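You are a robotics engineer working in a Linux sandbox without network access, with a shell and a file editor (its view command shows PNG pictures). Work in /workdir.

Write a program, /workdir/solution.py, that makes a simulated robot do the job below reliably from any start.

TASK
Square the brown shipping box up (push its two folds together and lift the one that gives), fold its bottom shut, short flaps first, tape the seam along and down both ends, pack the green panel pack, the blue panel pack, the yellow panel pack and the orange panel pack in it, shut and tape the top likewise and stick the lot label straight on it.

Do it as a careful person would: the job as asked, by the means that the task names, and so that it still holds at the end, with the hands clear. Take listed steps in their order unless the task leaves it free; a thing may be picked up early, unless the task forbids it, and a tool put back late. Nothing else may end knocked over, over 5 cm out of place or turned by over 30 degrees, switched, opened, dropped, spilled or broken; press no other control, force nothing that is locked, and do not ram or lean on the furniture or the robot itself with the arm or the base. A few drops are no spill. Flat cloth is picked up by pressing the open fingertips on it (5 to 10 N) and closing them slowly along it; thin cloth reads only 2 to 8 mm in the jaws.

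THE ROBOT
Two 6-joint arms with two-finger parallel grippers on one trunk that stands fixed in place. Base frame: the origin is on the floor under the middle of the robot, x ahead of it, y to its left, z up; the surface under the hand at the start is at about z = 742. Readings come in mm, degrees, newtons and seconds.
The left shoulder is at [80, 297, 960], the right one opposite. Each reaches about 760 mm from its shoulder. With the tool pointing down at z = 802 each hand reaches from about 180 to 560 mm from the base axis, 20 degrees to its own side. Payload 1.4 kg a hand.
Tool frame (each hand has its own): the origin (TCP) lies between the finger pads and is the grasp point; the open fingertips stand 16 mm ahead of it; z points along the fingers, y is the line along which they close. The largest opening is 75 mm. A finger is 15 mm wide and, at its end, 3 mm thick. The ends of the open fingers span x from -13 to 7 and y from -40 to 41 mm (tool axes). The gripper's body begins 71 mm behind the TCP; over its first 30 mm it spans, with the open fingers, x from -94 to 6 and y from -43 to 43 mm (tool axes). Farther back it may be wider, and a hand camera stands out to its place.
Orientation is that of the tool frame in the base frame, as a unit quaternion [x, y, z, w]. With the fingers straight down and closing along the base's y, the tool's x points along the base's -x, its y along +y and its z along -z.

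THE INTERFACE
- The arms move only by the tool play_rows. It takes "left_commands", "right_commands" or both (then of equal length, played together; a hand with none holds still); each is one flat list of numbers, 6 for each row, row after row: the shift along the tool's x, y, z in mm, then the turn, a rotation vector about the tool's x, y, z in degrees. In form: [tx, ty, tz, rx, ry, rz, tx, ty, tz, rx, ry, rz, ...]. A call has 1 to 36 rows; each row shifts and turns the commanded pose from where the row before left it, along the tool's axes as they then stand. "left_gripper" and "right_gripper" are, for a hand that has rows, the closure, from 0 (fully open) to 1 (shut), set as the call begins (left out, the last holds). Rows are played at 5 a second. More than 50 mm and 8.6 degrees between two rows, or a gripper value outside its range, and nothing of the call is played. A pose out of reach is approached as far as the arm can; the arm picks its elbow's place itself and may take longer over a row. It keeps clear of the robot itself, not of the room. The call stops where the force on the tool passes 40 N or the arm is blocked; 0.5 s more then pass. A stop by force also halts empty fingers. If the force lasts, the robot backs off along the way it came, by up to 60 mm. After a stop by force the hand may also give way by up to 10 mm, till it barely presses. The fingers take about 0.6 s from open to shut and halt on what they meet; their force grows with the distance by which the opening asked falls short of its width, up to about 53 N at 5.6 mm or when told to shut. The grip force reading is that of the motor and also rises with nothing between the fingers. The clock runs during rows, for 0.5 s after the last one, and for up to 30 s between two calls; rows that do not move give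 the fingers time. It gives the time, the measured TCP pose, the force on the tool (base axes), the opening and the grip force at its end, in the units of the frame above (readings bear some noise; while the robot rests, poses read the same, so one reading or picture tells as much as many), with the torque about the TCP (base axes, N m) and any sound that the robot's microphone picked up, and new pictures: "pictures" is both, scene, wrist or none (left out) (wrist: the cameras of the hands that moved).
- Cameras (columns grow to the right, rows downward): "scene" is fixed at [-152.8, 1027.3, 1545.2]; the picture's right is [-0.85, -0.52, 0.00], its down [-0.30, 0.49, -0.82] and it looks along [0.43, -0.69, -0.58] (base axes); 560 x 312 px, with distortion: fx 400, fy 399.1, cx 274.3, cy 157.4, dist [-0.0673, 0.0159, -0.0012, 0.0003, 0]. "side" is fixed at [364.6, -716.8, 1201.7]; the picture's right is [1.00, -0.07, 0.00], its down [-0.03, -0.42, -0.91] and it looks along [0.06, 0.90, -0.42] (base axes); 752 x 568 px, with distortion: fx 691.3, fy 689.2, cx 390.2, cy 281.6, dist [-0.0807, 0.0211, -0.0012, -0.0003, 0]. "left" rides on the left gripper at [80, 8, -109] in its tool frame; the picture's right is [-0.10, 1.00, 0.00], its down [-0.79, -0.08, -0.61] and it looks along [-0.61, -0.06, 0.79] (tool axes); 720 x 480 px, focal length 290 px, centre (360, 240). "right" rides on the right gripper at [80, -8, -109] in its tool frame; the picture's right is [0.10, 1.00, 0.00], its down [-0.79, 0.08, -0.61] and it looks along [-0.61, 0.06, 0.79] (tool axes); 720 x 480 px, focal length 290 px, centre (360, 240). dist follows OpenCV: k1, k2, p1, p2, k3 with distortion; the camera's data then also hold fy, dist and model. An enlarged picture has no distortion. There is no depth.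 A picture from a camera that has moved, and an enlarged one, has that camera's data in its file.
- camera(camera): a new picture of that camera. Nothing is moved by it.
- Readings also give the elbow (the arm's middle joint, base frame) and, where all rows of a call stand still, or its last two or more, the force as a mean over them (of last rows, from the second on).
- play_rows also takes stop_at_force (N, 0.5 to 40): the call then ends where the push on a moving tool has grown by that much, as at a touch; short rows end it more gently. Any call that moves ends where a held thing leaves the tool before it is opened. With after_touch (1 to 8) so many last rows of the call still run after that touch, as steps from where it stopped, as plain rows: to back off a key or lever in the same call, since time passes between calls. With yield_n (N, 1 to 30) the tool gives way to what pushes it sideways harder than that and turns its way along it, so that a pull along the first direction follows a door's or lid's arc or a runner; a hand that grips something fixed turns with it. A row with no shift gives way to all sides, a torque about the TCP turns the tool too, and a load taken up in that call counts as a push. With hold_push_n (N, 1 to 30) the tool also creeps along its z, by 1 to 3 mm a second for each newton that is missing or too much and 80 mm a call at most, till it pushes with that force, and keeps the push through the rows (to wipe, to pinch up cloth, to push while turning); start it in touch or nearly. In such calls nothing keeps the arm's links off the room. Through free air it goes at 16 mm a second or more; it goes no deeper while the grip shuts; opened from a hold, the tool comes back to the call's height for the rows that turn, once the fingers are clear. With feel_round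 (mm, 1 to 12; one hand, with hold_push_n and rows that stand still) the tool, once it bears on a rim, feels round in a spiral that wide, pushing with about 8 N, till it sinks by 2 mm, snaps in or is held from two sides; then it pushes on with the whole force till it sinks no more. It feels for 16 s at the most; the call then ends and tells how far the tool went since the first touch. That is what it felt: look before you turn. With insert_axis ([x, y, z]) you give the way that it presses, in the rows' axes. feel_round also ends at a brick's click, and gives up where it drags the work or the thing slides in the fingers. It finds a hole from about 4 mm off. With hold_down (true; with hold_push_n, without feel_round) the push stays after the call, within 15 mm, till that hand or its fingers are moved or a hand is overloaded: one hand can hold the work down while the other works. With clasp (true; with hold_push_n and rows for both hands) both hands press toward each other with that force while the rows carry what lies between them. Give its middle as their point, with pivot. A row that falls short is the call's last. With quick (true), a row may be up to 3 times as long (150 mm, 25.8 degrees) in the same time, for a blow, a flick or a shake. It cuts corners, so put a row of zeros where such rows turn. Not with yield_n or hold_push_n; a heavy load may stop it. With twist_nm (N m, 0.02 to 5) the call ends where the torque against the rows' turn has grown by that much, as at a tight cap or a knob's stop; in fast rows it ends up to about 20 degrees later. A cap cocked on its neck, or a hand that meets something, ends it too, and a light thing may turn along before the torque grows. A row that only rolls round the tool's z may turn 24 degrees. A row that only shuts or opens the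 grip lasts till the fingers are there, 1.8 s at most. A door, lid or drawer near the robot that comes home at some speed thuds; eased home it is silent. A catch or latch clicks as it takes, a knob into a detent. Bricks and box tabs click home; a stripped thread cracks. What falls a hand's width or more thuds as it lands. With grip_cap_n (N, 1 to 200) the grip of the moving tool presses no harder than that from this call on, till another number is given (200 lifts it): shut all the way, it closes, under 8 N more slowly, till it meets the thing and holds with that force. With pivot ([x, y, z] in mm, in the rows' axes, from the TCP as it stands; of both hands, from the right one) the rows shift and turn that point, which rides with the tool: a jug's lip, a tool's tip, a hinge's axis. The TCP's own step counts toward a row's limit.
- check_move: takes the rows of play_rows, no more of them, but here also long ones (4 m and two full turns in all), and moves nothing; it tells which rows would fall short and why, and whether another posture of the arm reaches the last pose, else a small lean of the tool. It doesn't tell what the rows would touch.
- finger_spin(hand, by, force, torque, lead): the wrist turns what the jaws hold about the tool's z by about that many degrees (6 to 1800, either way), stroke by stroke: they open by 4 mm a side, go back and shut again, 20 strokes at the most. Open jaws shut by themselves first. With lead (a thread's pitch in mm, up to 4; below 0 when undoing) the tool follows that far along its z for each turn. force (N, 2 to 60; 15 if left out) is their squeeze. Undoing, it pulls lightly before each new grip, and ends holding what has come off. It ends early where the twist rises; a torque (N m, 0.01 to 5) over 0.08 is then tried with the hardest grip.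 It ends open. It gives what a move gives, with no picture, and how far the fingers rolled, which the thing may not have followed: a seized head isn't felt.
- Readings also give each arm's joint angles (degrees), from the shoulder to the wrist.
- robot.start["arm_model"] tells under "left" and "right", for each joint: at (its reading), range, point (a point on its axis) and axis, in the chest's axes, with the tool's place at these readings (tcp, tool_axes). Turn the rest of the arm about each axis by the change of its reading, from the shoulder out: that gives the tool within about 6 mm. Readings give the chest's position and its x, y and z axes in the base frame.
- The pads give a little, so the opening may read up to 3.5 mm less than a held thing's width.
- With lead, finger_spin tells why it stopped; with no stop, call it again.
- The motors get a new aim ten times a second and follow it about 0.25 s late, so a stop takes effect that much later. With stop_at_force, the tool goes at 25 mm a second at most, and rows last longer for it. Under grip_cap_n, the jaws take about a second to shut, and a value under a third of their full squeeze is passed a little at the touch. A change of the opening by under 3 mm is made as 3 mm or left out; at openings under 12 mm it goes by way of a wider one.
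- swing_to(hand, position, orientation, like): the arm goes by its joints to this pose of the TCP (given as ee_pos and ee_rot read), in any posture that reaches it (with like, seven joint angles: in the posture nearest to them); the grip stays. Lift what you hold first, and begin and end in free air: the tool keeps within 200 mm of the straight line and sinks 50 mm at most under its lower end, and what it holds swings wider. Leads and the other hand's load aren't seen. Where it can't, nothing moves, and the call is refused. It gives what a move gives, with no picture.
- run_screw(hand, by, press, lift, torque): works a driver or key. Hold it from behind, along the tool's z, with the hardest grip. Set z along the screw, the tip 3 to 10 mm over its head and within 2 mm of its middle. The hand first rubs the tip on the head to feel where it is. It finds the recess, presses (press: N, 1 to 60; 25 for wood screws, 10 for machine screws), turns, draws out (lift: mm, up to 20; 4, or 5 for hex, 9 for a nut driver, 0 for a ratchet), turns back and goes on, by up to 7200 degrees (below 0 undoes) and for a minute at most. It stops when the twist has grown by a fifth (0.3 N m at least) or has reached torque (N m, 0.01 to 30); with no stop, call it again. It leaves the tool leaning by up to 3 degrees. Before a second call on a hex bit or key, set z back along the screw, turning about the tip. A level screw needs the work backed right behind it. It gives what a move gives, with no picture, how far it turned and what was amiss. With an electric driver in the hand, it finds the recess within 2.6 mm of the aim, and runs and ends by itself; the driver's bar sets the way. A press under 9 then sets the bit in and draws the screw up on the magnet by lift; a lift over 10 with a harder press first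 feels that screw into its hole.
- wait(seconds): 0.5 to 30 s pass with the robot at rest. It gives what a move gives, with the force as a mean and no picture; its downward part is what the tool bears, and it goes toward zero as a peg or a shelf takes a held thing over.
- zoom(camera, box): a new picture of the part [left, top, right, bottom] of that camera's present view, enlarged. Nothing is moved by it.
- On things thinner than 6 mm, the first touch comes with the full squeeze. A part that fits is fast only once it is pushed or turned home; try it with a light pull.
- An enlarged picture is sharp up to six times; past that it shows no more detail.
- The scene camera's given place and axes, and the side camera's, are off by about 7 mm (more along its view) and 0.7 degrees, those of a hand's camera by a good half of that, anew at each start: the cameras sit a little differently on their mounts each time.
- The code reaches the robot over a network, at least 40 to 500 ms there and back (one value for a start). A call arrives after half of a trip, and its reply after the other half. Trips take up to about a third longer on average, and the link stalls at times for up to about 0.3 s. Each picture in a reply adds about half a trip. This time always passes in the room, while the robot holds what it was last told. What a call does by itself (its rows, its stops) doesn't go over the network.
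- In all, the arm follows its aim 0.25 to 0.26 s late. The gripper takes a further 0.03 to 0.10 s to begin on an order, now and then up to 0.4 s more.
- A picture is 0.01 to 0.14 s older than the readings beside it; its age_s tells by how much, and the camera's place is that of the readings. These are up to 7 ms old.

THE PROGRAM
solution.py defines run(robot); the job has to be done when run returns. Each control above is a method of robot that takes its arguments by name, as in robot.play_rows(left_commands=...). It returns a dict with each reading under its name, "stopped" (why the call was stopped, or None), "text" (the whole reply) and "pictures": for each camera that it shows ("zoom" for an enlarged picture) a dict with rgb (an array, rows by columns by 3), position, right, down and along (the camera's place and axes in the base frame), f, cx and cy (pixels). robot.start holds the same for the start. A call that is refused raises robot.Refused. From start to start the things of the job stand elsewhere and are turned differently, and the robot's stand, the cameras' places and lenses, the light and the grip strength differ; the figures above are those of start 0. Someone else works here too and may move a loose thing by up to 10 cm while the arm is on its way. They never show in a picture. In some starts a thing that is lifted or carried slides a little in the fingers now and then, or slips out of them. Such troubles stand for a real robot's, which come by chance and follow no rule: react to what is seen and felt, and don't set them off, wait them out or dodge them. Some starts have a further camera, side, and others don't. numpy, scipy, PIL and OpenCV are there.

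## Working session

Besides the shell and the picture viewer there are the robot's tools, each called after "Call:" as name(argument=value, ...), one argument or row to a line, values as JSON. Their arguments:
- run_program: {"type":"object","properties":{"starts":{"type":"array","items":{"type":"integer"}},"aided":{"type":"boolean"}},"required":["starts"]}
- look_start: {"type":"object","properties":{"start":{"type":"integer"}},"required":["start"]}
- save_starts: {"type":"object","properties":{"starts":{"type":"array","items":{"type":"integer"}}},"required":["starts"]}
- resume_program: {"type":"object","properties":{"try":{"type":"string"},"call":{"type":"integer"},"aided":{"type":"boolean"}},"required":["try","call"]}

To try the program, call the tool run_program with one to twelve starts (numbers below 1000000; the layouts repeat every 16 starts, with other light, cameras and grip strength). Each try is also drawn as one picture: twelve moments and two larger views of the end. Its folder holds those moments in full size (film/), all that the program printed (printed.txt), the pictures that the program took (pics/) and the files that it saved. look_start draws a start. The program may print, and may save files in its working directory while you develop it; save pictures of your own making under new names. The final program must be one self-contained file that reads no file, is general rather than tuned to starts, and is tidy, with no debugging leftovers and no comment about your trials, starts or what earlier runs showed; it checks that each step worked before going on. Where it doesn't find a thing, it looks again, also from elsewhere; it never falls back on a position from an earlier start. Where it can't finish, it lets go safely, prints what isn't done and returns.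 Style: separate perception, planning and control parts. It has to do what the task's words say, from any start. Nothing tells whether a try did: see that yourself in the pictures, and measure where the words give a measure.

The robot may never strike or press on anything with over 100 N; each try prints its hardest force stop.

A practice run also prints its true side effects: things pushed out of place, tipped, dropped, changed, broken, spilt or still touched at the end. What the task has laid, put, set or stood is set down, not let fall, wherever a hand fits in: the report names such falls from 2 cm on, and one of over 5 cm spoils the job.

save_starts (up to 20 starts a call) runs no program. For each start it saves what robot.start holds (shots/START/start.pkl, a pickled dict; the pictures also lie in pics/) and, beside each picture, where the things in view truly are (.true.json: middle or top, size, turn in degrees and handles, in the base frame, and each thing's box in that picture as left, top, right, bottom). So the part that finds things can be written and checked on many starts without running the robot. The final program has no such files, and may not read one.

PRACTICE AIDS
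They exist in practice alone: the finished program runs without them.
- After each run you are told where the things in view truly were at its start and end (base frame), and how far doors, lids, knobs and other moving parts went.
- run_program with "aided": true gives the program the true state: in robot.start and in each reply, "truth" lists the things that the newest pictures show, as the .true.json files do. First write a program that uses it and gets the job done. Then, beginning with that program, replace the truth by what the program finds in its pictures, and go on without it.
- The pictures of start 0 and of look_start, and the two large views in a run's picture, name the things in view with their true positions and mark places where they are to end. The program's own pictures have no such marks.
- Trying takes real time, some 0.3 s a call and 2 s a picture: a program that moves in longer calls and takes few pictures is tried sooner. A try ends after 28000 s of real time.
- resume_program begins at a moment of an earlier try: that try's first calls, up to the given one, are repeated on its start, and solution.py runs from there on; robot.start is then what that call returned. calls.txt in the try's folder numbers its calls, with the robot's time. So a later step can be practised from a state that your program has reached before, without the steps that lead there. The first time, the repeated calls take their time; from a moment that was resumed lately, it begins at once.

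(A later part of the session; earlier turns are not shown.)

```bash
cd /workdir && cat src/90_job.py
```

```text
# ======================================================================================
# Control: the job
# ======================================================================================


class Job(Worker):
    """The steps of the job; each one looks before it acts and checks what it has done."""

    def __init__(self, robot):
        super().__init__(robot)
        self.spot = self.room = self.gun_home = self.label_place = None
        self.packed = []

    def steps(self):
        return [('look the table over', self.survey), ('square the box up', self.square), ('stand it bottom up', self.stand_up),
                ('fold the bottom shut', self.fold_bottom), ('tape the bottom', self.tape), ('turn the box upright', self.flip),
                *[('pack the %s panel pack' % colour, partial(self.pack, colour)) for colour in PACK_COLOURS],
                ('fold the top shut', self.fold_top), ('tape the top', self.tape), ('put the tape gun back', self.return_gun),
                ('lay the lot label on', self.lay_label), ('press it down', self.press_label), ('take the hands clear', self.finish)]

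    # ---- getting ready

    def calibrate(self):
        """Measures both arms' errors by viewing the still scene from many postures; gives the scene's points."""
        rig, postures = self.rig, np.array(CALIBRATION_POSTURES, float)
        for hand in sorted(HANDS, key=lambda hand: -SIDE[hand] * rig.tool(hand).p[1]):
            rig.arms[hand].errors[:] = 0
            rig.travel(hand, rig.arms[hand].forward(postures[0]), self.scene.blocks(), WIDEST)
        views = []
        for posture in postures:
            rig.sweep({hand: [posture] for hand in HANDS})
            views += rig.look(*HANDS)
        points, sound = calibrate_arms(rig.arms, views)
        if not sound:
            raise Setback('the arms could not be calibrated')
        return points

    def survey(self):
        self.scene.fixed = FURNITURE + [find_card(self.calibrate()), NOT_YET_SEEN[1]]
        views = self.look_around()
        for name in self.scene:
            self.note(name, views)
        error = height_error(self.scene, views)
        for arm in self.rig.arms.values():
            arm.errors[8] -= error
        for view in views:
            view.place()
        for name in self.scene:
            self.find(name, views)
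        self.scene.fixed, self.scene.table = self.scene.fixed[:-1], find_table(views)
        self.spot, self.room = self.plan.work_spot()
        self.gun_home = self.scene['tape gun'].pose

    def hand_for(self, colour):
        return 'left' if self.locate(colour).pose.p[1] > self.spot.p[1] else 'right'

    def take_pack(self, hand, colour, tilts):
        self.take(hand, colour, lambda thing: need(*self.plan.pack_grip(thing, hand, tilts), 'grip the %s' % title(colour), -10))

    def free_pack(self, hand, colour):
        """Pushes a pack away from whatever keeps the fingers from closing round it."""
        goal, motion = self.plan.freeing(self.scene[colour], hand)
        self.go(hand, motion.steps[0], 0)
        self.rig.move(hand, *motion.steps[1:], step=8)
        self.scene[colour].pose = goal
        self.face(hand, goal.p, heading(outward(hand, goal.p)), 230, 62)
        self.find(colour, self.rig.look(hand))

    def move_pack(self, colour, room):
        """Sets a pack down out of the way, where it is easy to pick up."""
        hand = self.hand_for(colour)
        if self.plan.pack_grip(self.scene[colour], hand, ANY_TILT)[1] < -8:
            self.free_pack(hand, colour)
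        self.take_pack(hand, colour, ANY_TILT)
        load = self.rig.loads[hand]
        grips = [load.grip, Pose(load.grip.p, axes(-EZ, load.grip.R[:, 0] * EX))]
        self.set_down(hand, self.plan.parking(load.thing, hand, grips, room, range(0, 360, 45)))

    def make_room(self, room):
        for name in self.plan.in_the_way(room):
            self.persist(self.turn_gun if name == 'tape gun' else partial(self.move_pack, name), np.vstack([room, self.room]))

    # ---- squaring the box up

    def square(self):
        """Opens the flat box and works its corners till they stay square."""
        box = self.see_box(sleeve(self.scene['box'].joints[0]))
        for height in (-1, -2.3, .2, -1.6, -.4, -3, -1, -2, 0):
            box, shift = self.lay_sleeve_out(box)
            if box.joints[0] < 5:
                self.part_folds(box.pose, height)
                box = self.see_box(sleeve(12))
            else:
                self.raise_fold(box.pose, box.joints[0], shift)
                box = self.see_box(sleeve(88), box.pose @ Pose(EX * shift))
            if box.joints[0] > 82:
                return
        raise Failure('the box does not open')

    def lay_sleeve_out(self, box):
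        """Draws the flat box to where both hands reach its folds, and clears the room round it."""
        for may_drag in (True, True, False):
            goal, shift, room = self.plan.squaring_plan(box.pose, self.spot, may_drag and box.joints[0] < 5)
            self.make_room(room)
            if goal is box.pose:
                return box, shift
            self.perform([Motion(hand, dragging_path(box.pose, goal, hand)) for hand in HANDS], 7)
            box = self.see_box(pose=goal)

    def part_folds(self, flat, height):
        """Pushes the folds together, harder and harder, and lifts the right one; that takes a push right on its crease."""
        rig = self.rig
        for hand, step in fold_pinch(flat, 2, 0, 12).items():
            self.go(hand, step.moved(EZ * 30), 0)
        self.confirm_box()
        height += self.feel_height(flat)

        def pinch(*how):
            left, right = fold_pinch(flat, *how).values()
            return {'left': [left], 'right': [right.moved(EZ * height)]}

        def closing():
            return sum(rig.overshoot(hand) for hand in HANDS)
        rig.follow(pinch(2, 0, 12), step=7)
        rig.settle('right', .7)
        for force in (1, 5):
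            rig.follow(pinch(2, force), step=4)
        slack = closing()
        for force in (8, 11, 14, 17, 20) if slack < 18 else ():
            rig.follow(pinch(30, force), step=4)
            if closing() > np.clip(slack, -4, 8) - 7:
                rig.follow(together([fold_raising(flat, angle, fold_lift) for angle in (50, 62)]), step=7)
                break
        rig.follow(together([fold_pinch(flat, 30, 2), fold_pinch(flat, 12, 0, 12)]), step=8)
        rig.follow({hand: [rig.target(hand).moved(EZ * 40)] for hand in HANDS})

    def feel_height(self, flat):
        """How much higher than expected the right fingertip finds the flat box's top."""
        rig = self.rig
        top = [fold_lift(flat @ Pose((-165, 0, 4.5 + above)), 2, -EZ * force) for above, force in ((20, 0), (0, 0), (0, 4))]
        rig.move('right', top[0])
        rig.move('right', *top[1:], step=6, rest=1)
        error = np.clip(-rig.overshoot('right'), -6, 6)
        rig.move('right', top[0], fold_pinch(flat, 2, 0, 12)['right'].moved(EZ * 25))
        return error

    def raise_fold(self, flat, angle, shift):
        """Raises the right fold and bends the corners past square, so that they spring back to it."""
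        strokes = squaring_strokes(flat, shift, angle)
        for hand, opening in zip(HANDS, (0, HOOK_OPENING)):
            self.go(hand, strokes['ready'][hand][0], opening)
        self.confirm_box()
        for name, stroke in strokes.items():
            self.rig.follow(stroke, step=14 if name == 'leave' else 8, rest=4 * (name == 'bend'))

    def stand_up(self):
        tube = self.see_box()
        if self.plan.both(self.plan.roll, tube.pose, self.spot, *MOVABLE)[1] < -8:
            goal = self.plan.rolling_start(tube.pose, self.spot)
            self.move_box(self.plan.align, goal, 'turn the sleeve')
            self.see_box(pose=goal)
        self.move_box(self.plan.roll, self.spot, 'stand the box up')
        standing = standing_box(UPTURNED_RIM, spread=6, variants=[partial(sleeve, 88)])
        if self.see_box(standing, at_height(self.spot, UPTURNED_RIM)) is not standing:
            raise Setback('the box has not stood up')
        self.scene.put(standing_box(UPTURNED_RIM), standing.pose)

    def move_box(self, way, goal, what):
        motions = need(*self.plan.both(way, self.scene['box'].pose, goal, *MOVABLE), what, -8)
        self.make_room(np.vstack([self.plan.swept(motions), self.room]))
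        self.perform(motions)

    def turn_box(self, yaw, tolerance):
        """Turns the standing box on the spot with a fingertip at each of two opposite corners."""
        for _ in range(ATTEMPTS):
            box = self.scene['box'].pose
            if abs(wrap(yaw - box.yaw)) < tolerance:
                return
            across = level((yaw + box.yaw) / 2 + 90)
            goal = flat_pose(box.p + across * np.clip((self.spot.p - box.p) @ across, -15, 15), yaw)
            motions, score = self.plan.both(self.plan.spin, box, goal)
            if score < 8:
                motions, score = max((motions, score), self.plan.both(self.plan.spin, box, flat_pose(box.p, yaw), ends=True),
                                     key=lambda plan: plan[1])
            self.perform(need(motions, score, 'turn the box'))
            self.see_box(pose=goal)

    def slide_box_back(self):
        self.turn_box(facing_robot(*self.scene['box'].pose.p[:2]).yaw, 8)
        self.move_box(self.plan.shove, self.spot, 'slide the box back')
        return self.see_box(pose=at_height(self.spot, self.scene['box'].z))

    def box_on_spot(self):
        """Looks at the standing box, and slides it back to the work spot if it has strayed."""
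        box = self.see_box()
        return self.slide_box_back() if at_height(self.spot, box.z).gap(box.pose)[0] > 45 else box

    def flip(self):
        self.turn_box(facing_robot(*self.see_box().pose.p[:2]).yaw, 4)
        if self.plan.both(self.plan.flip, self.scene['box'].pose, self.spot, *MOVABLE)[1] < 0:
            self.slide_box_back()
        self.move_box(self.plan.flip, self.spot, 'turn the box over')
        box = self.see_box(standing_box(UPRIGHT_RIM), at_height(self.spot, UPRIGHT_RIM)).pose
        if (tape_contrasts(at_height(box, UPTURNED_RIM), self.rig.look(*HANDS))[:9] > 2 * TAPE_CONTRAST).all():
            self.scene.put(standing_box(UPTURNED_RIM, 90, 90), at_height(box, UPTURNED_RIM))
            raise Setback('the box has not turned over')

    # ---- folding flaps

    def crease(self, box, hands, start, top):
        """Bends short flaps far down into the box, so that they spring back to about level."""
        rig = self.rig
        rig.follow({hand: [short_flap(box, hand, a, force=np.clip((a - start) / 5, 0, 4.5) if start < 90 else 4.5)
                           for a in [*range(start, top, 10), top]] for hand in hands}, step=10, rest=3)
        rig.follow({hand: [short_flap(box, hand, a) for a in range(top - 10, 55, -10)]
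                    + [short_flap(box, hand, 55, 60), short_flap(box, hand, 10, 100)] for hand in hands}, step=14)

    def fold_long(self, box, hands):
        """Folds long flaps down, the near one ahead, pressing as hard as each crease asks; tells whether they went."""
        rig, at = self.rig, partial(long_flap, box.pose)
        angles = {hand: long_flap_angles(box)[hand] for hand in hands}
        before = {hand: max(angle - 18, -10) for hand, angle in angles.items()}
        forces = dict.fromkeys(hands, 5.5)
        for hand in hands:
            self.go(hand, at(hand, before[hand], 0, 95), FLAP_OPENING[hand])
        rig.follow({hand: [at(hand, before[hand])] for hand in hands}, step=10)
        for _ in range(20):
            limits = {'left': angles.get('right', 90) / 1.3 if angles.get('right', 90) < 80 else 90, 'right': angles.get('left', 90) * 1.3}
            aims = {hand: min(angles[hand] + 13, limits[hand] + 13, 90) for hand in hands}
            rig.follow({hand: [at(hand, aims[hand], forces[hand])] for hand in hands}, step=8)
            for hand in hands:
                lag = -rig.overshoot(hand)
                angles[hand], forces[hand] = aims[hand] - lag, forces[hand] + lag / 7
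            if max(angles[hand] - aims[hand] for hand in hands) > 30 or max(forces.values()) > 13:
                break
            if min(angles.values()) > 75:
                rig.follow({hand: [at(hand, 90, forces[hand] + 1)] for hand in hands}, step=8, rest=2)
                return True
        rig.follow({hand: [at(hand, min(aims[hand], 45), radius=80), at(hand, 0, radius=110)] for hand in hands}, step=12)
        return False

    def let_flaps_go(self, box):
        self.rig.follow({hand: [long_flap(box, hand, a, max(0, a - 48) / 7) for a in range(90, 29, -10)]
                         + [long_flap(box, hand, 30, 0, 95, 70)] for hand in HANDS}, step=10)
        if self.see_box(standing_box(box.p[2], 80, 48)).joints[3:].min() < 35:
            raise Setback('a long flap has not stayed folded')

    def fold_bottom(self):
        box = self.box_on_spot()
        if not any(long_flap_angles(box).values()):
            for hand in HANDS:
                self.go(hand, short_flap(box.pose, hand, -30, 55), 0)
            self.confirm_box()
            self.crease(box.pose, HANDS, -10, 166)
            box = self.see_box(standing_box(UPTURNED_RIM, 85, 0))
        if not self.fold_long(box, HANDS):
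            raise Setback('the long flaps are blocked')
        self.let_flaps_go(box.pose)

    def fold_top(self):
        """The packs leave room to crease the right short flap only; the left one is held down till a long flap covers it."""
        rig, box = self.rig, self.box_on_spot()
        at = {'left': partial(short_flap, box.pose, 'left', aside=28), 'right': partial(short_flap, box.pose, 'right')}
        short_first = not any(long_flap_angles(box).values())
        if short_first:
            for hand in HANDS:
                self.go(hand, at[hand](-30, 55), 0)
            self.confirm_box()
            rig.follow({hand: [at[hand](a, force=np.clip(a / 5, 0, 4.5)) for a in range(-10, 91, 10)] for hand in HANDS}, step=10)
            rig.move('left', at['left'](96, 40, 5, 19), at['left'](96, 40, 14, 19), step=8)
            self.crease(box.pose, ['right'], 100, 166)
            rig.move('left', at['left'](96, 40, 0, 25), at['left'](96, 60, 0, 30), at['left'](96, 60, 19, 30), step=8)
        if not self.fold_long(box, ['right']):
            raise Setback('the near flap is blocked')
        rig.move('right', *[long_flap(box.pose, 'right', 90, force, 38, 17) for force in (8, 19)], step=8)
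        if short_first:
            rig.move('left', at['left'](90, 60, 0, 30), at['left'](60, 80, 0, 30), at['left'](10, 110), step=12)
        if not self.fold_long(box, ['left']):
            raise Setback('the far flap is blocked')
        self.let_flaps_go(box.pose)

    # ---- packing

    def pack(self, colour):
        x, y, layer = PACK_SLOTS[len(self.packed)]
        slot = x, y, MAT_Z + 2 * BOARD + (self.packed[-2].size[2] if layer else 0)
        if self.scene[colour].pose or not self.lies_in_box(colour, slot):
            if not self.lies_in_box(colour, slot, self.put_in(colour, slot)):
                raise Setback('the %s is not seen in the box' % title(colour))
        self.packed.append(self.scene.pop(colour))

    def lies_in_box(self, colour, slot, views=()):
        """Whether these views, or else a look straight down, show a pack in the box."""
        box, top = self.scene['box'].pose, slot[2] + self.scene[colour].size[2]
        if not shows_pack(views, colour, box, top):
            self.face('right', box.p, box.yaw + 150, 270, 78)
            views = self.rig.look('right')
        return shows_pack(views, colour, box, top)

    def put_in(self, colour, slot):
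        """Sets a pack down in its slot; gives a view of it from above."""
        rig, hand = self.rig, self.hand_for(colour)
        if self.plan.pack_grip(self.scene[colour], hand, UPRIGHT)[1] < 0:
            self.move_pack(colour, self.room)
        self.take_pack(hand, colour, UPRIGHT)
        box = self.see_box().pose

        def way_in():
            self.check_load(hand)
            return need(*self.plan.packing(box, hand, rig.loads[hand], slot), 'reach into the box').steps
        entry, *inside = way_in()
        self.go(hand, entry, then=inside)
        *way, low, standing = way_in()
        rig.move(hand, *way, step=12)
        rig.settle(hand)
        rig.move(hand, low, step=9)
        rig.move(hand, standing, step=4)
        if rig.tool(hand).p[2] - standing.pose.p[2] > 15:
            rig.move(hand, *way[::-1], step=12)
            raise Setback('the %s does not go down' % title(colour))
        self.release(hand, rig.opening(hand) + 9)
        rig.move(hand, *way[::-1], step=15)
        return rig.look(hand)

    # ---- taping

    def turn_gun(self, room):
        """Lays the gun out of the way, turned so that the wrist can take it in its working grip."""
        self.take('right', 'tape gun', self.plan.carry_grip)
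        load = self.check_gun()
        self.set_down('right', self.plan.parking(load.thing, 'right', [load.grip, WORK_GRIP], room, (76, 90, 104, -76, -90, -104)))

    def tape(self):
        self.box_on_spot()
        self.turn_box(TAPING_YAW, 7)
        gun = self.locate('tape gun')
        if self.plan.gripping(gun, gun.pose, 'right', WORK_GRIP) < 3:
            self.persist(self.turn_gun, self.room)
        self.take('right', 'tape gun', lambda gun: WORK_GRIP)
        self.rig.move('right', (gun.source @ WORK_GRIP).moved(EZ * GUN_LIFT), step=15)
        self.check_gun()
        box = self.see_box().pose
        self.lay_tape(box)
        self.set_down('right', gun.source)
        views = self.watch_box((box.yaw - 10, box.yaw + 140))
        box = self.find('box', views)
        self.face('right', box.pose @ (HALF_LENGTH, 0, -28), box.pose.yaw + 160, 230, 40)
        if box.joints[3:].min() < 78 or (tape_contrasts(box.pose, views + self.rig.look('right')) < TAPE_CONTRAST).any():
            raise Setback('the tape does not run all along the seam and down both ends')

    def check_gun(self):
        if not self.check_load('right'):
            raise Setback('the tape gun has slid in the fingers')
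        return self.rig.loads['right']

    def lay_tape(self, box):
        """Rolls tape up the right end, along the seam and down the left end, while the left hand holds the flaps and the box."""
        rig = self.rig
        steady = need(*self.plan.steadying(box, rig.loads['right']), 'hold the box for taping').steps
        self.go('right', taping_strokes(box, rig.loads['right'].grip)['ready'][0])
        self.check_gun()
        self.go('left', seam_hold(box, 80), WIDEST)
        rig.move('left', seam_hold(box, 45), seam_hold(box, 30, 11), seam_hold(box, 0, 11), step=8, rest=2)
        rig.grip('left', 30)
        self.scene.put(standing_box(box.p[2], 90, 90, 10), box)
        strokes = taping_strokes(box, self.check_gun().grip)
        self.roll_on(strokes['up'])
        self.roll_on(strokes['over'])
        rig.move('left', seam_hold(box), seam_hold(box, 30), step=12)
        self.go('left', steady[0], 0)
        rig.move('left', *steady[1:], step=8)
        rig.move('right', *strokes['along'], step=8)
        self.roll_on(strokes['down'] + strokes['cut'])
        rig.move('left', *steady[1::-1], step=12)
        rig.travel('left', self.rest_pose('left'), self.scene.blocks())
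        rig.move('right', *strokes['off'], step=14)

    def roll_on(self, stroke):
        """Presses the roller on where the stroke begins to press, and shifts the rest to where the surface is felt to be."""
        rig = self.rig
        pressed = next(k for k, step in enumerate(stroke) if step.push.any()) + 2
        rig.move('right', *stroke[:pressed], step=8)
        beyond = rig.overshoot('right')
        if beyond > 20:
            raise Setback('the roller finds nothing to press on')
        felt = unit(stroke[pressed].push) * np.clip(beyond, -5, 8)
        rig.move('right', *[step.moved(felt) for step in stroke[pressed:]], step=8)

    def return_gun(self):
        if moved_much(self.gun_home, self.locate('tape gun').pose, 15, 8):
            self.take('right', 'tape gun', lambda gun: self.plan.carry_grip(gun, self.gun_home))
            self.check_gun()
            if moved_much(self.gun_home, self.set_down('right', self.gun_home).pose, 25, 12):
                raise Setback('the tape gun does not lie where it lay')

    # ---- labelling

    def lay_label(self):
        if self.label_place:
            return
        rig, box = self.rig, self.see_box().pose
        if not rig.loads['left']:
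            self.peel_label(box)
        for _ in range(2):
            place, pitch = need(*self.plan.label_place(box, rig.loads['left'].grip), 'lay the label on')
            over, *lowering = label_lowering(place, pitch)
            self.square_label(over)
        self.hand_label_over(place, [pose @ rig.loads['left'].grip for pose in lowering])

    def peel_label(self, box):
        rig, where = self.rig, self.scene['lot label'].pose.p
        self.face('left', where, heading(outward('left', where)), 230, 62)
        label = self.find('lot label', rig.look('left'))
        bearing, way, tilt = need(*self.plan.label_pinch(label, box), 'take the label')
        ready, pinch, *off = peeling_path(label.pose, label_grip(bearing, way, tilt))
        self.go('left', ready, LABEL_OPENING)
        rig.settle('left')
        rig.move('left', pinch, step=8)
        rig.settle('left')
        rig.grip('left', 0)
        rig.move('left', *off, step=6)
        rig.loads['left'] = Load(label, label_grip(bearing, way))

    def square_label(self, over):
        """Brings the label to this pose over its place, as the right camera sees it from above."""
        rig, label, grip = self.rig, self.scene['lot label'], self.rig.loads['left'].grip
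        self.go('left', over @ grip)
        self.face('right', over.p, over.yaw - 130, 220, 72)
        twist = label_twist(label, rig.look('right'), rig.tool('left') @ grip.inv())
        rig.loads['left'] = twist and Load(label, twist.inv() @ grip)
        if not twist:
            raise Setback('the label is not in the fingers')
        rig.move('left', over @ rig.loads['left'].grip, step=8)
        rig.settle('left')

    def hand_label_over(self, place, lowering):
        """Lays the label down, and lets go of it while a right fingertip holds it on the box."""
        rig = self.rig
        rig.move('left', *lowering, step=5)
        rig.loads['left'], self.label_place = None, place
        try:
            dab = label_dab(place, self.come_to_dab(), 25)
            rig.move('right', *dab[1:4], step=8)
        finally:
            rig.grip('left', 8)
        near, *farther = label_leaving(lowering[-1])
        rig.move('left', near, step=4)
        rig.move('left', *farther, step=10)
        rig.move('right', *dab[4:], step=8)

    def come_to_dab(self):
        R = need(*self.plan.dabbing(self.label_place, self.rig.spheres('left')), 'press the label on', -15)
        self.go('right', label_dab(self.label_place, R, 25)[0], 0)
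        return R

    def press_label(self):
        self.go('left', self.rest_pose('left'))
        R = self.come_to_dab()
        self.rig.move('right', *[step for y in (25, 0, -30) for step in label_dab(self.label_place, R, y)], step=8)
        views = self.watch_box()
        stuck = fit_shape(self.scene['lot label'].shape, views, self.label_place)
        if not stuck.sound() or abs(wrap(stuck.pose.yaw - self.find('box', views).pose.yaw, 90)) > 8:
            raise Failure('the label does not lie straight on the box')

    def finish(self):
        for hand in HANDS:
            self.go(hand, self.rest_pose(hand))

    def give_up(self):
        """Sets down what the hands hold and takes them out of the way."""
        self.recover()
        if self.rig.loads['left']:
            self.go('left', (self.scene['lot label'].pose @ self.rig.loads['left'].grip).moved(EZ * 15))
            self.release('left', LABEL_OPENING)
        self.finish()


def run(robot):
    job = Job(robot)
    steps = job.steps()
    try:
        while steps:
            job.persist(steps[0][1])
            steps.pop(0)
    except Failure as failure:
        print('Stopped because %s. Not done: %s.' % (failure, '; '.join(name for name, _ in steps)))
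        try:
            job.persist(job.give_up)
        except Failure as failure:
            print('The hands could not be cleared because %s.' % failure)
```

```bash
cd /workdir && cat src/80_worker.py src/70_control.py
```

```text
# ======================================================================================
# Control: looking, picking up and setting down
# ======================================================================================

ATTEMPTS = 6


def moved_much(before, after, distance=10, angle=6):
    return (before.gap(after) > vec(distance, angle)).any()


class Worker:
    """The robot's basic skills."""

    def __init__(self, robot):
        self.rig, self.scene = Rig(robot), Scene()
        self.plan = Planner(self.rig.arms, self.scene)

    def persist(self, action, *arguments):
        """Does something, backing off and starting anew after each setback."""
        for attempt in range(ATTEMPTS):
            try:
                if attempt:
                    self.recover()
                return action(*arguments)
            except Setback as setback:
                if attempt == ATTEMPTS - 1:
                    raise
                print('Trying again: %s.' % setback)

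    def recover(self):
        """Takes the hands off whatever they touch, and sets a pack or the gun back where it was taken from."""
        rig, paths = self.rig, {}
        for hand in HANDS:
            tool = rig.tool(hand)
            ways = [tool.moved(EZ * up - tool.R[:, 2] * back) for up, back in ((15, 35), (35, 10), (0, 35), (0, 15), (0, 0))]
            motions = [Motion(hand, [way], rig.opening(hand), rig.loads[hand]) for way in ways]
            paths[hand] = [tool] + self.plan.choose(motions, self.plan.space(spheres=rig.spheres(OTHER[hand])))[0].steps
        rig.follow(paths, step=10)
        for hand, load in rig.loads.items():
            if load and load.thing.name in MOVABLE:
                if rig.opening(hand) < 12:
                    rig.loads[hand] = None
                else:
                    self.set_down(hand, load.thing.source)

    def go(self, hand, goal, opening=None, then=()):
        """Takes a hand to a pose; the other hand first makes way for that and for the waypoints that follow."""
        rig, other = self.rig, OTHER[hand]
        there = self.plan.swept([Motion(hand, [goal, *then], WIDEST, rig.loads[hand])])
        pressing = rig.last[other] and rig.last[other].push.any()
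        if not pressing and not rig.loads[other] and apart(there, rig.spheres(other)) < (30 if then else 5):
            rig.travel(other, self.rest_pose(other), self.scene.blocks())
        rig.travel(hand, goal, self.scene.blocks(), opening)

    def rest_pose(self, hand):
        return self.rig.arms[hand].pose_at(vec(*SURVEY_POSTURES[0]))

    def perform(self, motions, step=10):
        """Brings both hands to the box and leads them through their motions together."""
        for motion in motions:
            self.go(motion.hand, motion.steps[0], motion.opening)
        self.confirm_box()
        self.rig.follow({motion.hand: motion.steps[1:] for motion in motions}, step=step)

    # ---- looking

    def look_around(self, aside=0):
        """Views of the whole table from both hands."""
        rig, views = self.rig, []
        for posture in np.array(SURVEY_POSTURES, float) - (aside, 0, 0, 0, 0, aside):
            for hand in HANDS:
                pose = rig.arms[hand].forward(posture)
                space = self.plan.space(spheres=rig.spheres(OTHER[hand]))
                if not rig.loads[hand] and self.plan.rate(Motion(hand, [pose], WIDEST), space=space) > -30 \
                        and space.clearance(rig.body(hand, WIDEST), posture) > 10:
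                    rig.travel(hand, rig.arms[hand].pose_at(posture), self.scene.blocks(), WIDEST)
                    views += rig.look(hand)
        return views

    def note(self, name, views):
        """Updates a thing's place from these views; gives the thing if they show it."""
        found = recognise(self.scene[name], views) if views else None
        if not found:
            return None
        thing, sighting = found
        thing.joints = sighting.joints
        return self.scene.put(thing, at_height(sighting.pose, thing.z))

    def find(self, name, views=()):
        """Finds a thing in these views, or else by looking around from several places."""
        thing = self.note(name, views) or self.note(name, self.look_around()) or self.note(name, self.look_around(25))
        if not thing:
            raise Setback('the %s is not to be seen' % title(name))
        return thing

    def face(self, hand, point, bearing, *standoff):
        """Points a hand's camera at a place."""
        space = self.plan.space(spheres=self.rig.spheres(OTHER[hand]))
        self.go(hand, self.plan.viewpoint(hand, point, bearing, space, *standoff), WIDEST)

    def watch_box(self, bearings=(-60, 60)):
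        """Views of the box from each free hand."""
        middle = self.scene['box'].blocks()[0].pose.p
        hands = [hand for hand in HANDS if not self.rig.loads[hand]]
        for hand in hands:
            self.face(hand, middle, bearings[HANDS.index(hand)])
        return self.rig.look(*hands)

    def see_box(self, form=None, pose=None):
        """Looks at the box, which is expected to have this form and pose."""
        self.scene.put(form or self.scene['box'], pose or self.scene['box'].pose)
        return self.find('box', self.watch_box())

    def confirm_box(self):
        """A last look from where the hands are, to make sure that the box and the things round it are where they expect them."""
        box, views = self.scene['box'], self.rig.look(*HANDS)
        sighting = fit_shape(Shape(box.shape.layers, box.joints, box.shape.spreads), views, box.pose, tolerance=7)
        if sighting.share < .5 or sighting.sound() and moved_much(box.pose, sighting.pose, 18, 8):
            self.note('box', views)
            raise Setback('the box has moved')
        if self.keep_track(views):
            raise Setback('something has been moved')

    def keep_track(self, views):
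        """Notes the packs and the gun where these views show them shifted; tells whether any is."""
        things = [thing for name, thing in self.scene.items() if name in MOVABLE and thing.pose]
        places = [(thing, moved_to(thing, views)) for thing in things]
        return any([self.scene.put(thing, place) for thing, place in places if place])

    # ---- picking up and setting down

    def locate(self, name):
        return self.scene[name] if self.scene[name].pose else self.find(name)

    def take(self, hand, name, choose_grip):
        """Grips a thing where a last look from above finds it, and lifts it."""
        rig, thing, (opening, force) = self.rig, self.locate(name), HANDLING[name]
        for _ in range(ATTEMPTS):
            grip, expected = choose_grip(thing), thing.pose
            above = self.plan.hover(hand, expected @ grip, (75, 55))
            self.go(hand, above, opening)
            views = rig.look(hand)
            thing = self.find(name, views)
            if not self.keep_track(views) and not moved_much(expected, thing.pose) and not moved_much(above, rig.target(hand)):
                break
        else:
            raise Setback('the %s does not stay put' % title(name))
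        tool = thing.pose @ grip
        rig.move(hand, withdrawn(tool, 38), step=12, openings={hand: self.plan.opening(hand, thing, tool)})
        rig.settle(hand)
        rig.shift(hand, tool.p - withdrawn(tool, 38).p, step=9)
        rig.settle(hand, goal=tool)
        rig.grip(hand, 0, 5, grip_cap_n=force)
        if abs(rig.opening(hand) - thing.size[1] + 1) > 6 or rig.tool(hand).gap(tool)[0] > 10:
            rig.grip(hand, opening, grip_cap_n=200)
            rig.move(hand, above)
            raise Setback('the grip on the %s missed' % title(name))
        rig.loads[hand], thing.source, thing.pose = Load(thing, grip), thing.pose, None
        self.check_load(hand)
        rig.move(hand, tool.moved(EZ * 55), step=9)

    def check_load(self, hand):
        """Notes how the held thing lies between the fingers; tells whether it is seen to sit properly."""
        rig, load = self.rig, self.rig.loads[hand]
        grip = seen_grip(load.thing, load.grip, *rig.look(hand))
        rig.loads[hand] = Load(load.thing, grip or load.grip)
        return bool(grip)

    def release(self, hand, opening):
        self.rig.last[hand], self.rig.loads[hand] = Step(self.rig.target(hand)), None
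        self.rig.shift(hand, 0 * EZ)
        self.rig.grip(hand, opening, grip_cap_n=200)

    def set_down(self, hand, place):
        """Sets the held thing down on the table, and sees that it lies there."""
        rig, thing = self.rig, self.rig.loads[hand].thing
        self.go(hand, self.plan.hover(hand, place @ rig.loads[hand].grip, (55,) if thing.name in PACK_COLOURS else (110, 80, 55)))
        self.check_load(hand)
        tool = place @ rig.loads[hand].grip
        rig.move(hand, tool.moved(EZ * 40), tool.moved(EZ * 8), step=10)
        rig.move(hand, tool.moved(-EZ), step=4)
        self.release(hand, HANDLING[thing.name][0])
        self.scene.put(thing, place)
        rig.move(hand, withdrawn(tool, 55), step=15)
        return self.find(thing.name, rig.look(hand))


# ======================================================================================
# Control: moving the hands
# ======================================================================================

ROWS_PER_CALL = 36


class Rig:
    """Moves the hands by their true poses and keeps the latest readings."""

    def __init__(self, robot):
        self.robot, self.reading = robot, robot.start
        self.arms = {hand: Arm(hand) for hand in HANDS}
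        self.aim = {hand: self.read_pose(hand) for hand in HANDS}
        self.last = dict.fromkeys(HANDS)
        self.loads = dict.fromkeys(HANDS)
        self.unsure = dict.fromkeys(HANDS, False)

    def read_pose(self, hand):
        return Pose(self.reading[hand + '_ee_pos'], Rotation.from_quat(self.reading[hand + '_ee_rot']).as_matrix())

    def angles(self, hand):
        return np.array(self.reading[hand + '_joint angles'])[[0, 1, 3, 4, 5, 6]]

    def asked(self, hand):
        return self.arms[hand].inverse(self.aim[hand])[0]

    def opening(self, hand):
        return self.reading[hand + '_width']

    def torques(self, hand):
        """Outside torques on the joints, from how far the motors trail their command."""
        return np.clip((self.angles(hand) - self.asked(hand)) / JOINT_GIVE, -3, 3)

    def tool(self, hand):
        """Where the tool truly is."""
        return self.arms[hand].correction(self.angles(hand), self.torques(hand)) @ self.read_pose(hand)

    def weight(self, hand):
        return Step(None).forces(self.loads[hand])

    def target(self, hand):
        """The true pose that the present command stands for."""
        return self.last[hand].pose if self.last[hand] else self.arms[hand].pose_at(self.asked(hand), self.weight(hand))

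    def angles_for(self, hand, goal):
        step = as_step(goal)
        return self.arms[hand].angles_for(step.pose, step.forces(self.loads[hand]))

    def look(self, *hands):
        """New pictures from these hands' cameras, once they have come to rest."""
        self.play({hand: [self.aim[hand]] for hand in hands}, pictures='wrist')
        return [View(self.reading['pictures'][hand], self.arms[hand], self.angles(hand), self.opening(hand), self.torques(hand),
                     Body(self.arms[OTHER[hand]], self.opening(OTHER[hand])).spheres(self.angles(OTHER[hand]))) for hand in hands]

    def call(self, control, **arguments):
        try:
            self.reading = getattr(self.robot, control)(**arguments)
        except self.robot.Refused as refusal:
            self.last = dict.fromkeys(HANDS)
            raise Setback('a move was refused (%s)' % refusal) from refusal

    def play(self, commands, openings=None, **options):
        """Plays commanded poses, one a row."""
        count = max(map(len, commands.values()))
        commands = {hand: poses + poses[-1:] * (count - len(poses)) for hand, poses in commands.items()}
        for first in range(0, count, ROWS_PER_CALL):
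            parts = {hand: [self.aim[hand]] + poses[first:first + ROWS_PER_CALL] for hand, poses in commands.items()}
            arguments = {hand + '_gripper': 1 - float(mm) / WIDEST for hand, mm in (openings or {}).items() if mm is not None}
            for hand, poses in parts.items():
                steps = [a.inv() @ b for a, b in zip(poses, poses[1:])]
                arguments[hand + '_commands'] = [float(x) for step in steps for x in (*step.p, *to_rotvec(step.R))]
            self.call('play_rows', **arguments, **options)
            self.aim.update({hand: poses[-1] for hand, poses in parts.items()})
            stopped = self.reading['stopped']
            if stopped or 'hand out of reach' in self.reading['text']:
                for hand, poses in parts.items():
                    self.doubt_aim(hand, stopped and self.aim_after_stop(hand, poses))
                    if re.search(hand + ' hand.*left the tool', stopped or ''):
                        self.loads[hand] = None
                raise Setback('a move was ' + (stopped or 'out of reach').split(';')[0])

    def doubt_aim(self, hand, likely=None):
        """Takes the command to be this pose, or else the one that would hold the free arm where it is."""
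        arm, q = self.arms[hand], self.angles(hand)
        self.aim[hand] = likely or arm.forward(q - JOINT_GIVE * arm.torques(q, self.weight(hand)))
        self.last[hand], self.unsure[hand] = None, True

    def aim_after_stop(self, hand, poses):
        """A touch leaves the command on the rows' line, as far along as the tool got; other stops leave it at the tool."""
        if 'now the measured one' in self.reading['stopped']:
            return self.read_pose(hand)
        named = re.search(r'row (\d+)', self.reading['stopped'])
        last = min(int(named.group(1)), len(poses) - 1) if named else len(poses) - 1
        first = max(last - 3, 0) if named else 0
        line = [poses[i].blend(poses[i + 1], part) for i in range(first, last) for part in np.linspace(0, 1, 11)]
        now = self.read_pose(hand)
        return min(line[::-1] or poses[:1], key=lambda pose: np.hypot(*(pose.gap(now) * vec(1, 3))))

    def resync(self, hand):
        """In free air: makes the robot's commanded pose the known one again."""
        aim, self.unsure[hand] = self.aim[hand], False
        self.call('swing_to', hand=hand, position=aim.p.tolist(), orientation=Rotation.from_matrix(aim.R).as_quat().tolist(),
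                  like=list(self.reading[hand + '_joint angles']))

    def follow(self, paths, openings=None, step=30, spin=6, rest=0, **options):
        """Leads the hands through their waypoints together, `step` mm and `spin` degrees a row at most."""
        at = {hand: self.last[hand] or Step(self.target(hand)) for hand in paths}
        drift = {hand: self.asked(hand) - self.angles_for(hand, at[hand])[0] for hand in paths}
        commands = {hand: [] for hand in paths}
        for i in range(max(map(len, paths.values()))):
            to = {hand: as_step(path[min(i, len(path) - 1)]) for hand, path in paths.items()}
            count = 1
            for hand in paths:
                now, then = (commands[hand] or [self.aim[hand]])[-1], self.arms[hand].forward(self.angles_for(hand, to[hand])[0])
                count = max(count, int(np.ceil(np.max(now.gap(then) / vec(step, spin)))))
            for hand in paths:
                for part in np.arange(1, count + 1) / count:
                    q = self.angles_for(hand, at[hand].blend(to[hand], part))[0] + drift[hand] * (1 - part) * (i == 0)
                    commands[hand].append(self.arms[hand].command(q))
            at = to
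        self.last.update(at)
        self.play({hand: poses + poses[-1:] * rest for hand, poses in commands.items()}, openings, **options)

    def move(self, hand, *waypoints, **options):
        self.follow({hand: waypoints}, **options)

    def shift(self, hand, by, **options):
        self.move(hand, self.target(hand).moved(by), **options)

    def grip(self, hand, opening, rows=3, **options):
        self.play({hand: [self.aim[hand]] * rows}, {hand: opening}, **options)

    def overshoot(self, hand):
        """How far the pressing point of the tool lies beyond its intended place, along its push."""
        step = self.last[hand]
        return (self.tool(hand) @ step.at - step.pose @ step.at) @ unit(step.push)

    def sweep(self, routes, openings=None, pace=1.0):
        """Leads the arms by their joints through lists of joint angles."""
        commands = {}
        for hand, route in routes.items():
            if self.unsure[hand]:
                self.resync(hand)
            arm = self.arms[hand]
            commands[hand], at, self.last[hand] = [], self.asked(hand), None
            for q in route:
                probe = [arm.command(at + (q - at) * part) for part in np.linspace(0, 1, 21)]
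                count = int(np.ceil(max(1, 20 * np.max([a.gap(b) / vec(42, 8) / pace for a, b in zip(probe, probe[1:])]))))
                commands[hand] += [arm.command(at + (q - at) * (k + 1) / count) for k in range(count)]
                commands[hand] += commands[hand][-1:] * (q is not route[-1])
                at = q
        self.play(commands, openings)

    def body(self, hand, opening=None):
        return Body(self.arms[hand], self.opening(hand) if opening is None else opening, self.loads[hand] and self.loads[hand].spheres)

    def spheres(self, hand):
        return self.body(hand).spheres(self.angles(hand))

    def travel(self, hand, goal, blocks, opening=None):
        """Takes a hand through free air to a pose, clear of the blocks and of the other arm."""
        arm, pose, space = self.arms[hand], as_step(goal).pose, Space(blocks, self.spheres(OTHER[hand]))
        ends = arm.angles_for(self.target(hand))[0], arm.angles_for(pose)[0]
        before = self.opening(hand)
        after = before if opening is None else opening
        tight = abs(after - before) > 8 and min(space.clearance(self.body(hand, max(before, after)), q) for q in ends) < 12
        if tight and after < before:
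            self.grip(hand, after, 2)
        route = find_route(self.body(hand, min(before, after) if tight else max(before, after)), space, *ends)
        route = [q - JOINT_GIVE * arm.torques(q, self.weight(hand)) for q in route[:-1]] + [self.angles_for(hand, pose)[0]]
        self.sweep({hand: route}, None if tight else {hand: opening}, .7 if self.loads[hand] else 1)
        if self.tool(hand).gap(pose)[0] > 25:
            self.doubt_aim(hand)
            raise Setback('something holds the %s arm back' % hand)
        if tight and after > before:
            self.grip(hand, after, 2)

    def settle(self, hand, tolerance=1.0, goal=None):
        """Nudges a resting hand until it is truly where it was sent."""
        goal = goal or self.target(hand)
        for _ in range(2):
            tool, target = self.tool(hand), self.target(hand)
            if not tolerance < np.max(tool.gap(goal) / vec(1, .7)) < 10:
                break
            self.move(hand, Pose(target.p + goal.p - tool.p, goal.R @ tool.R.T @ target.R))
```

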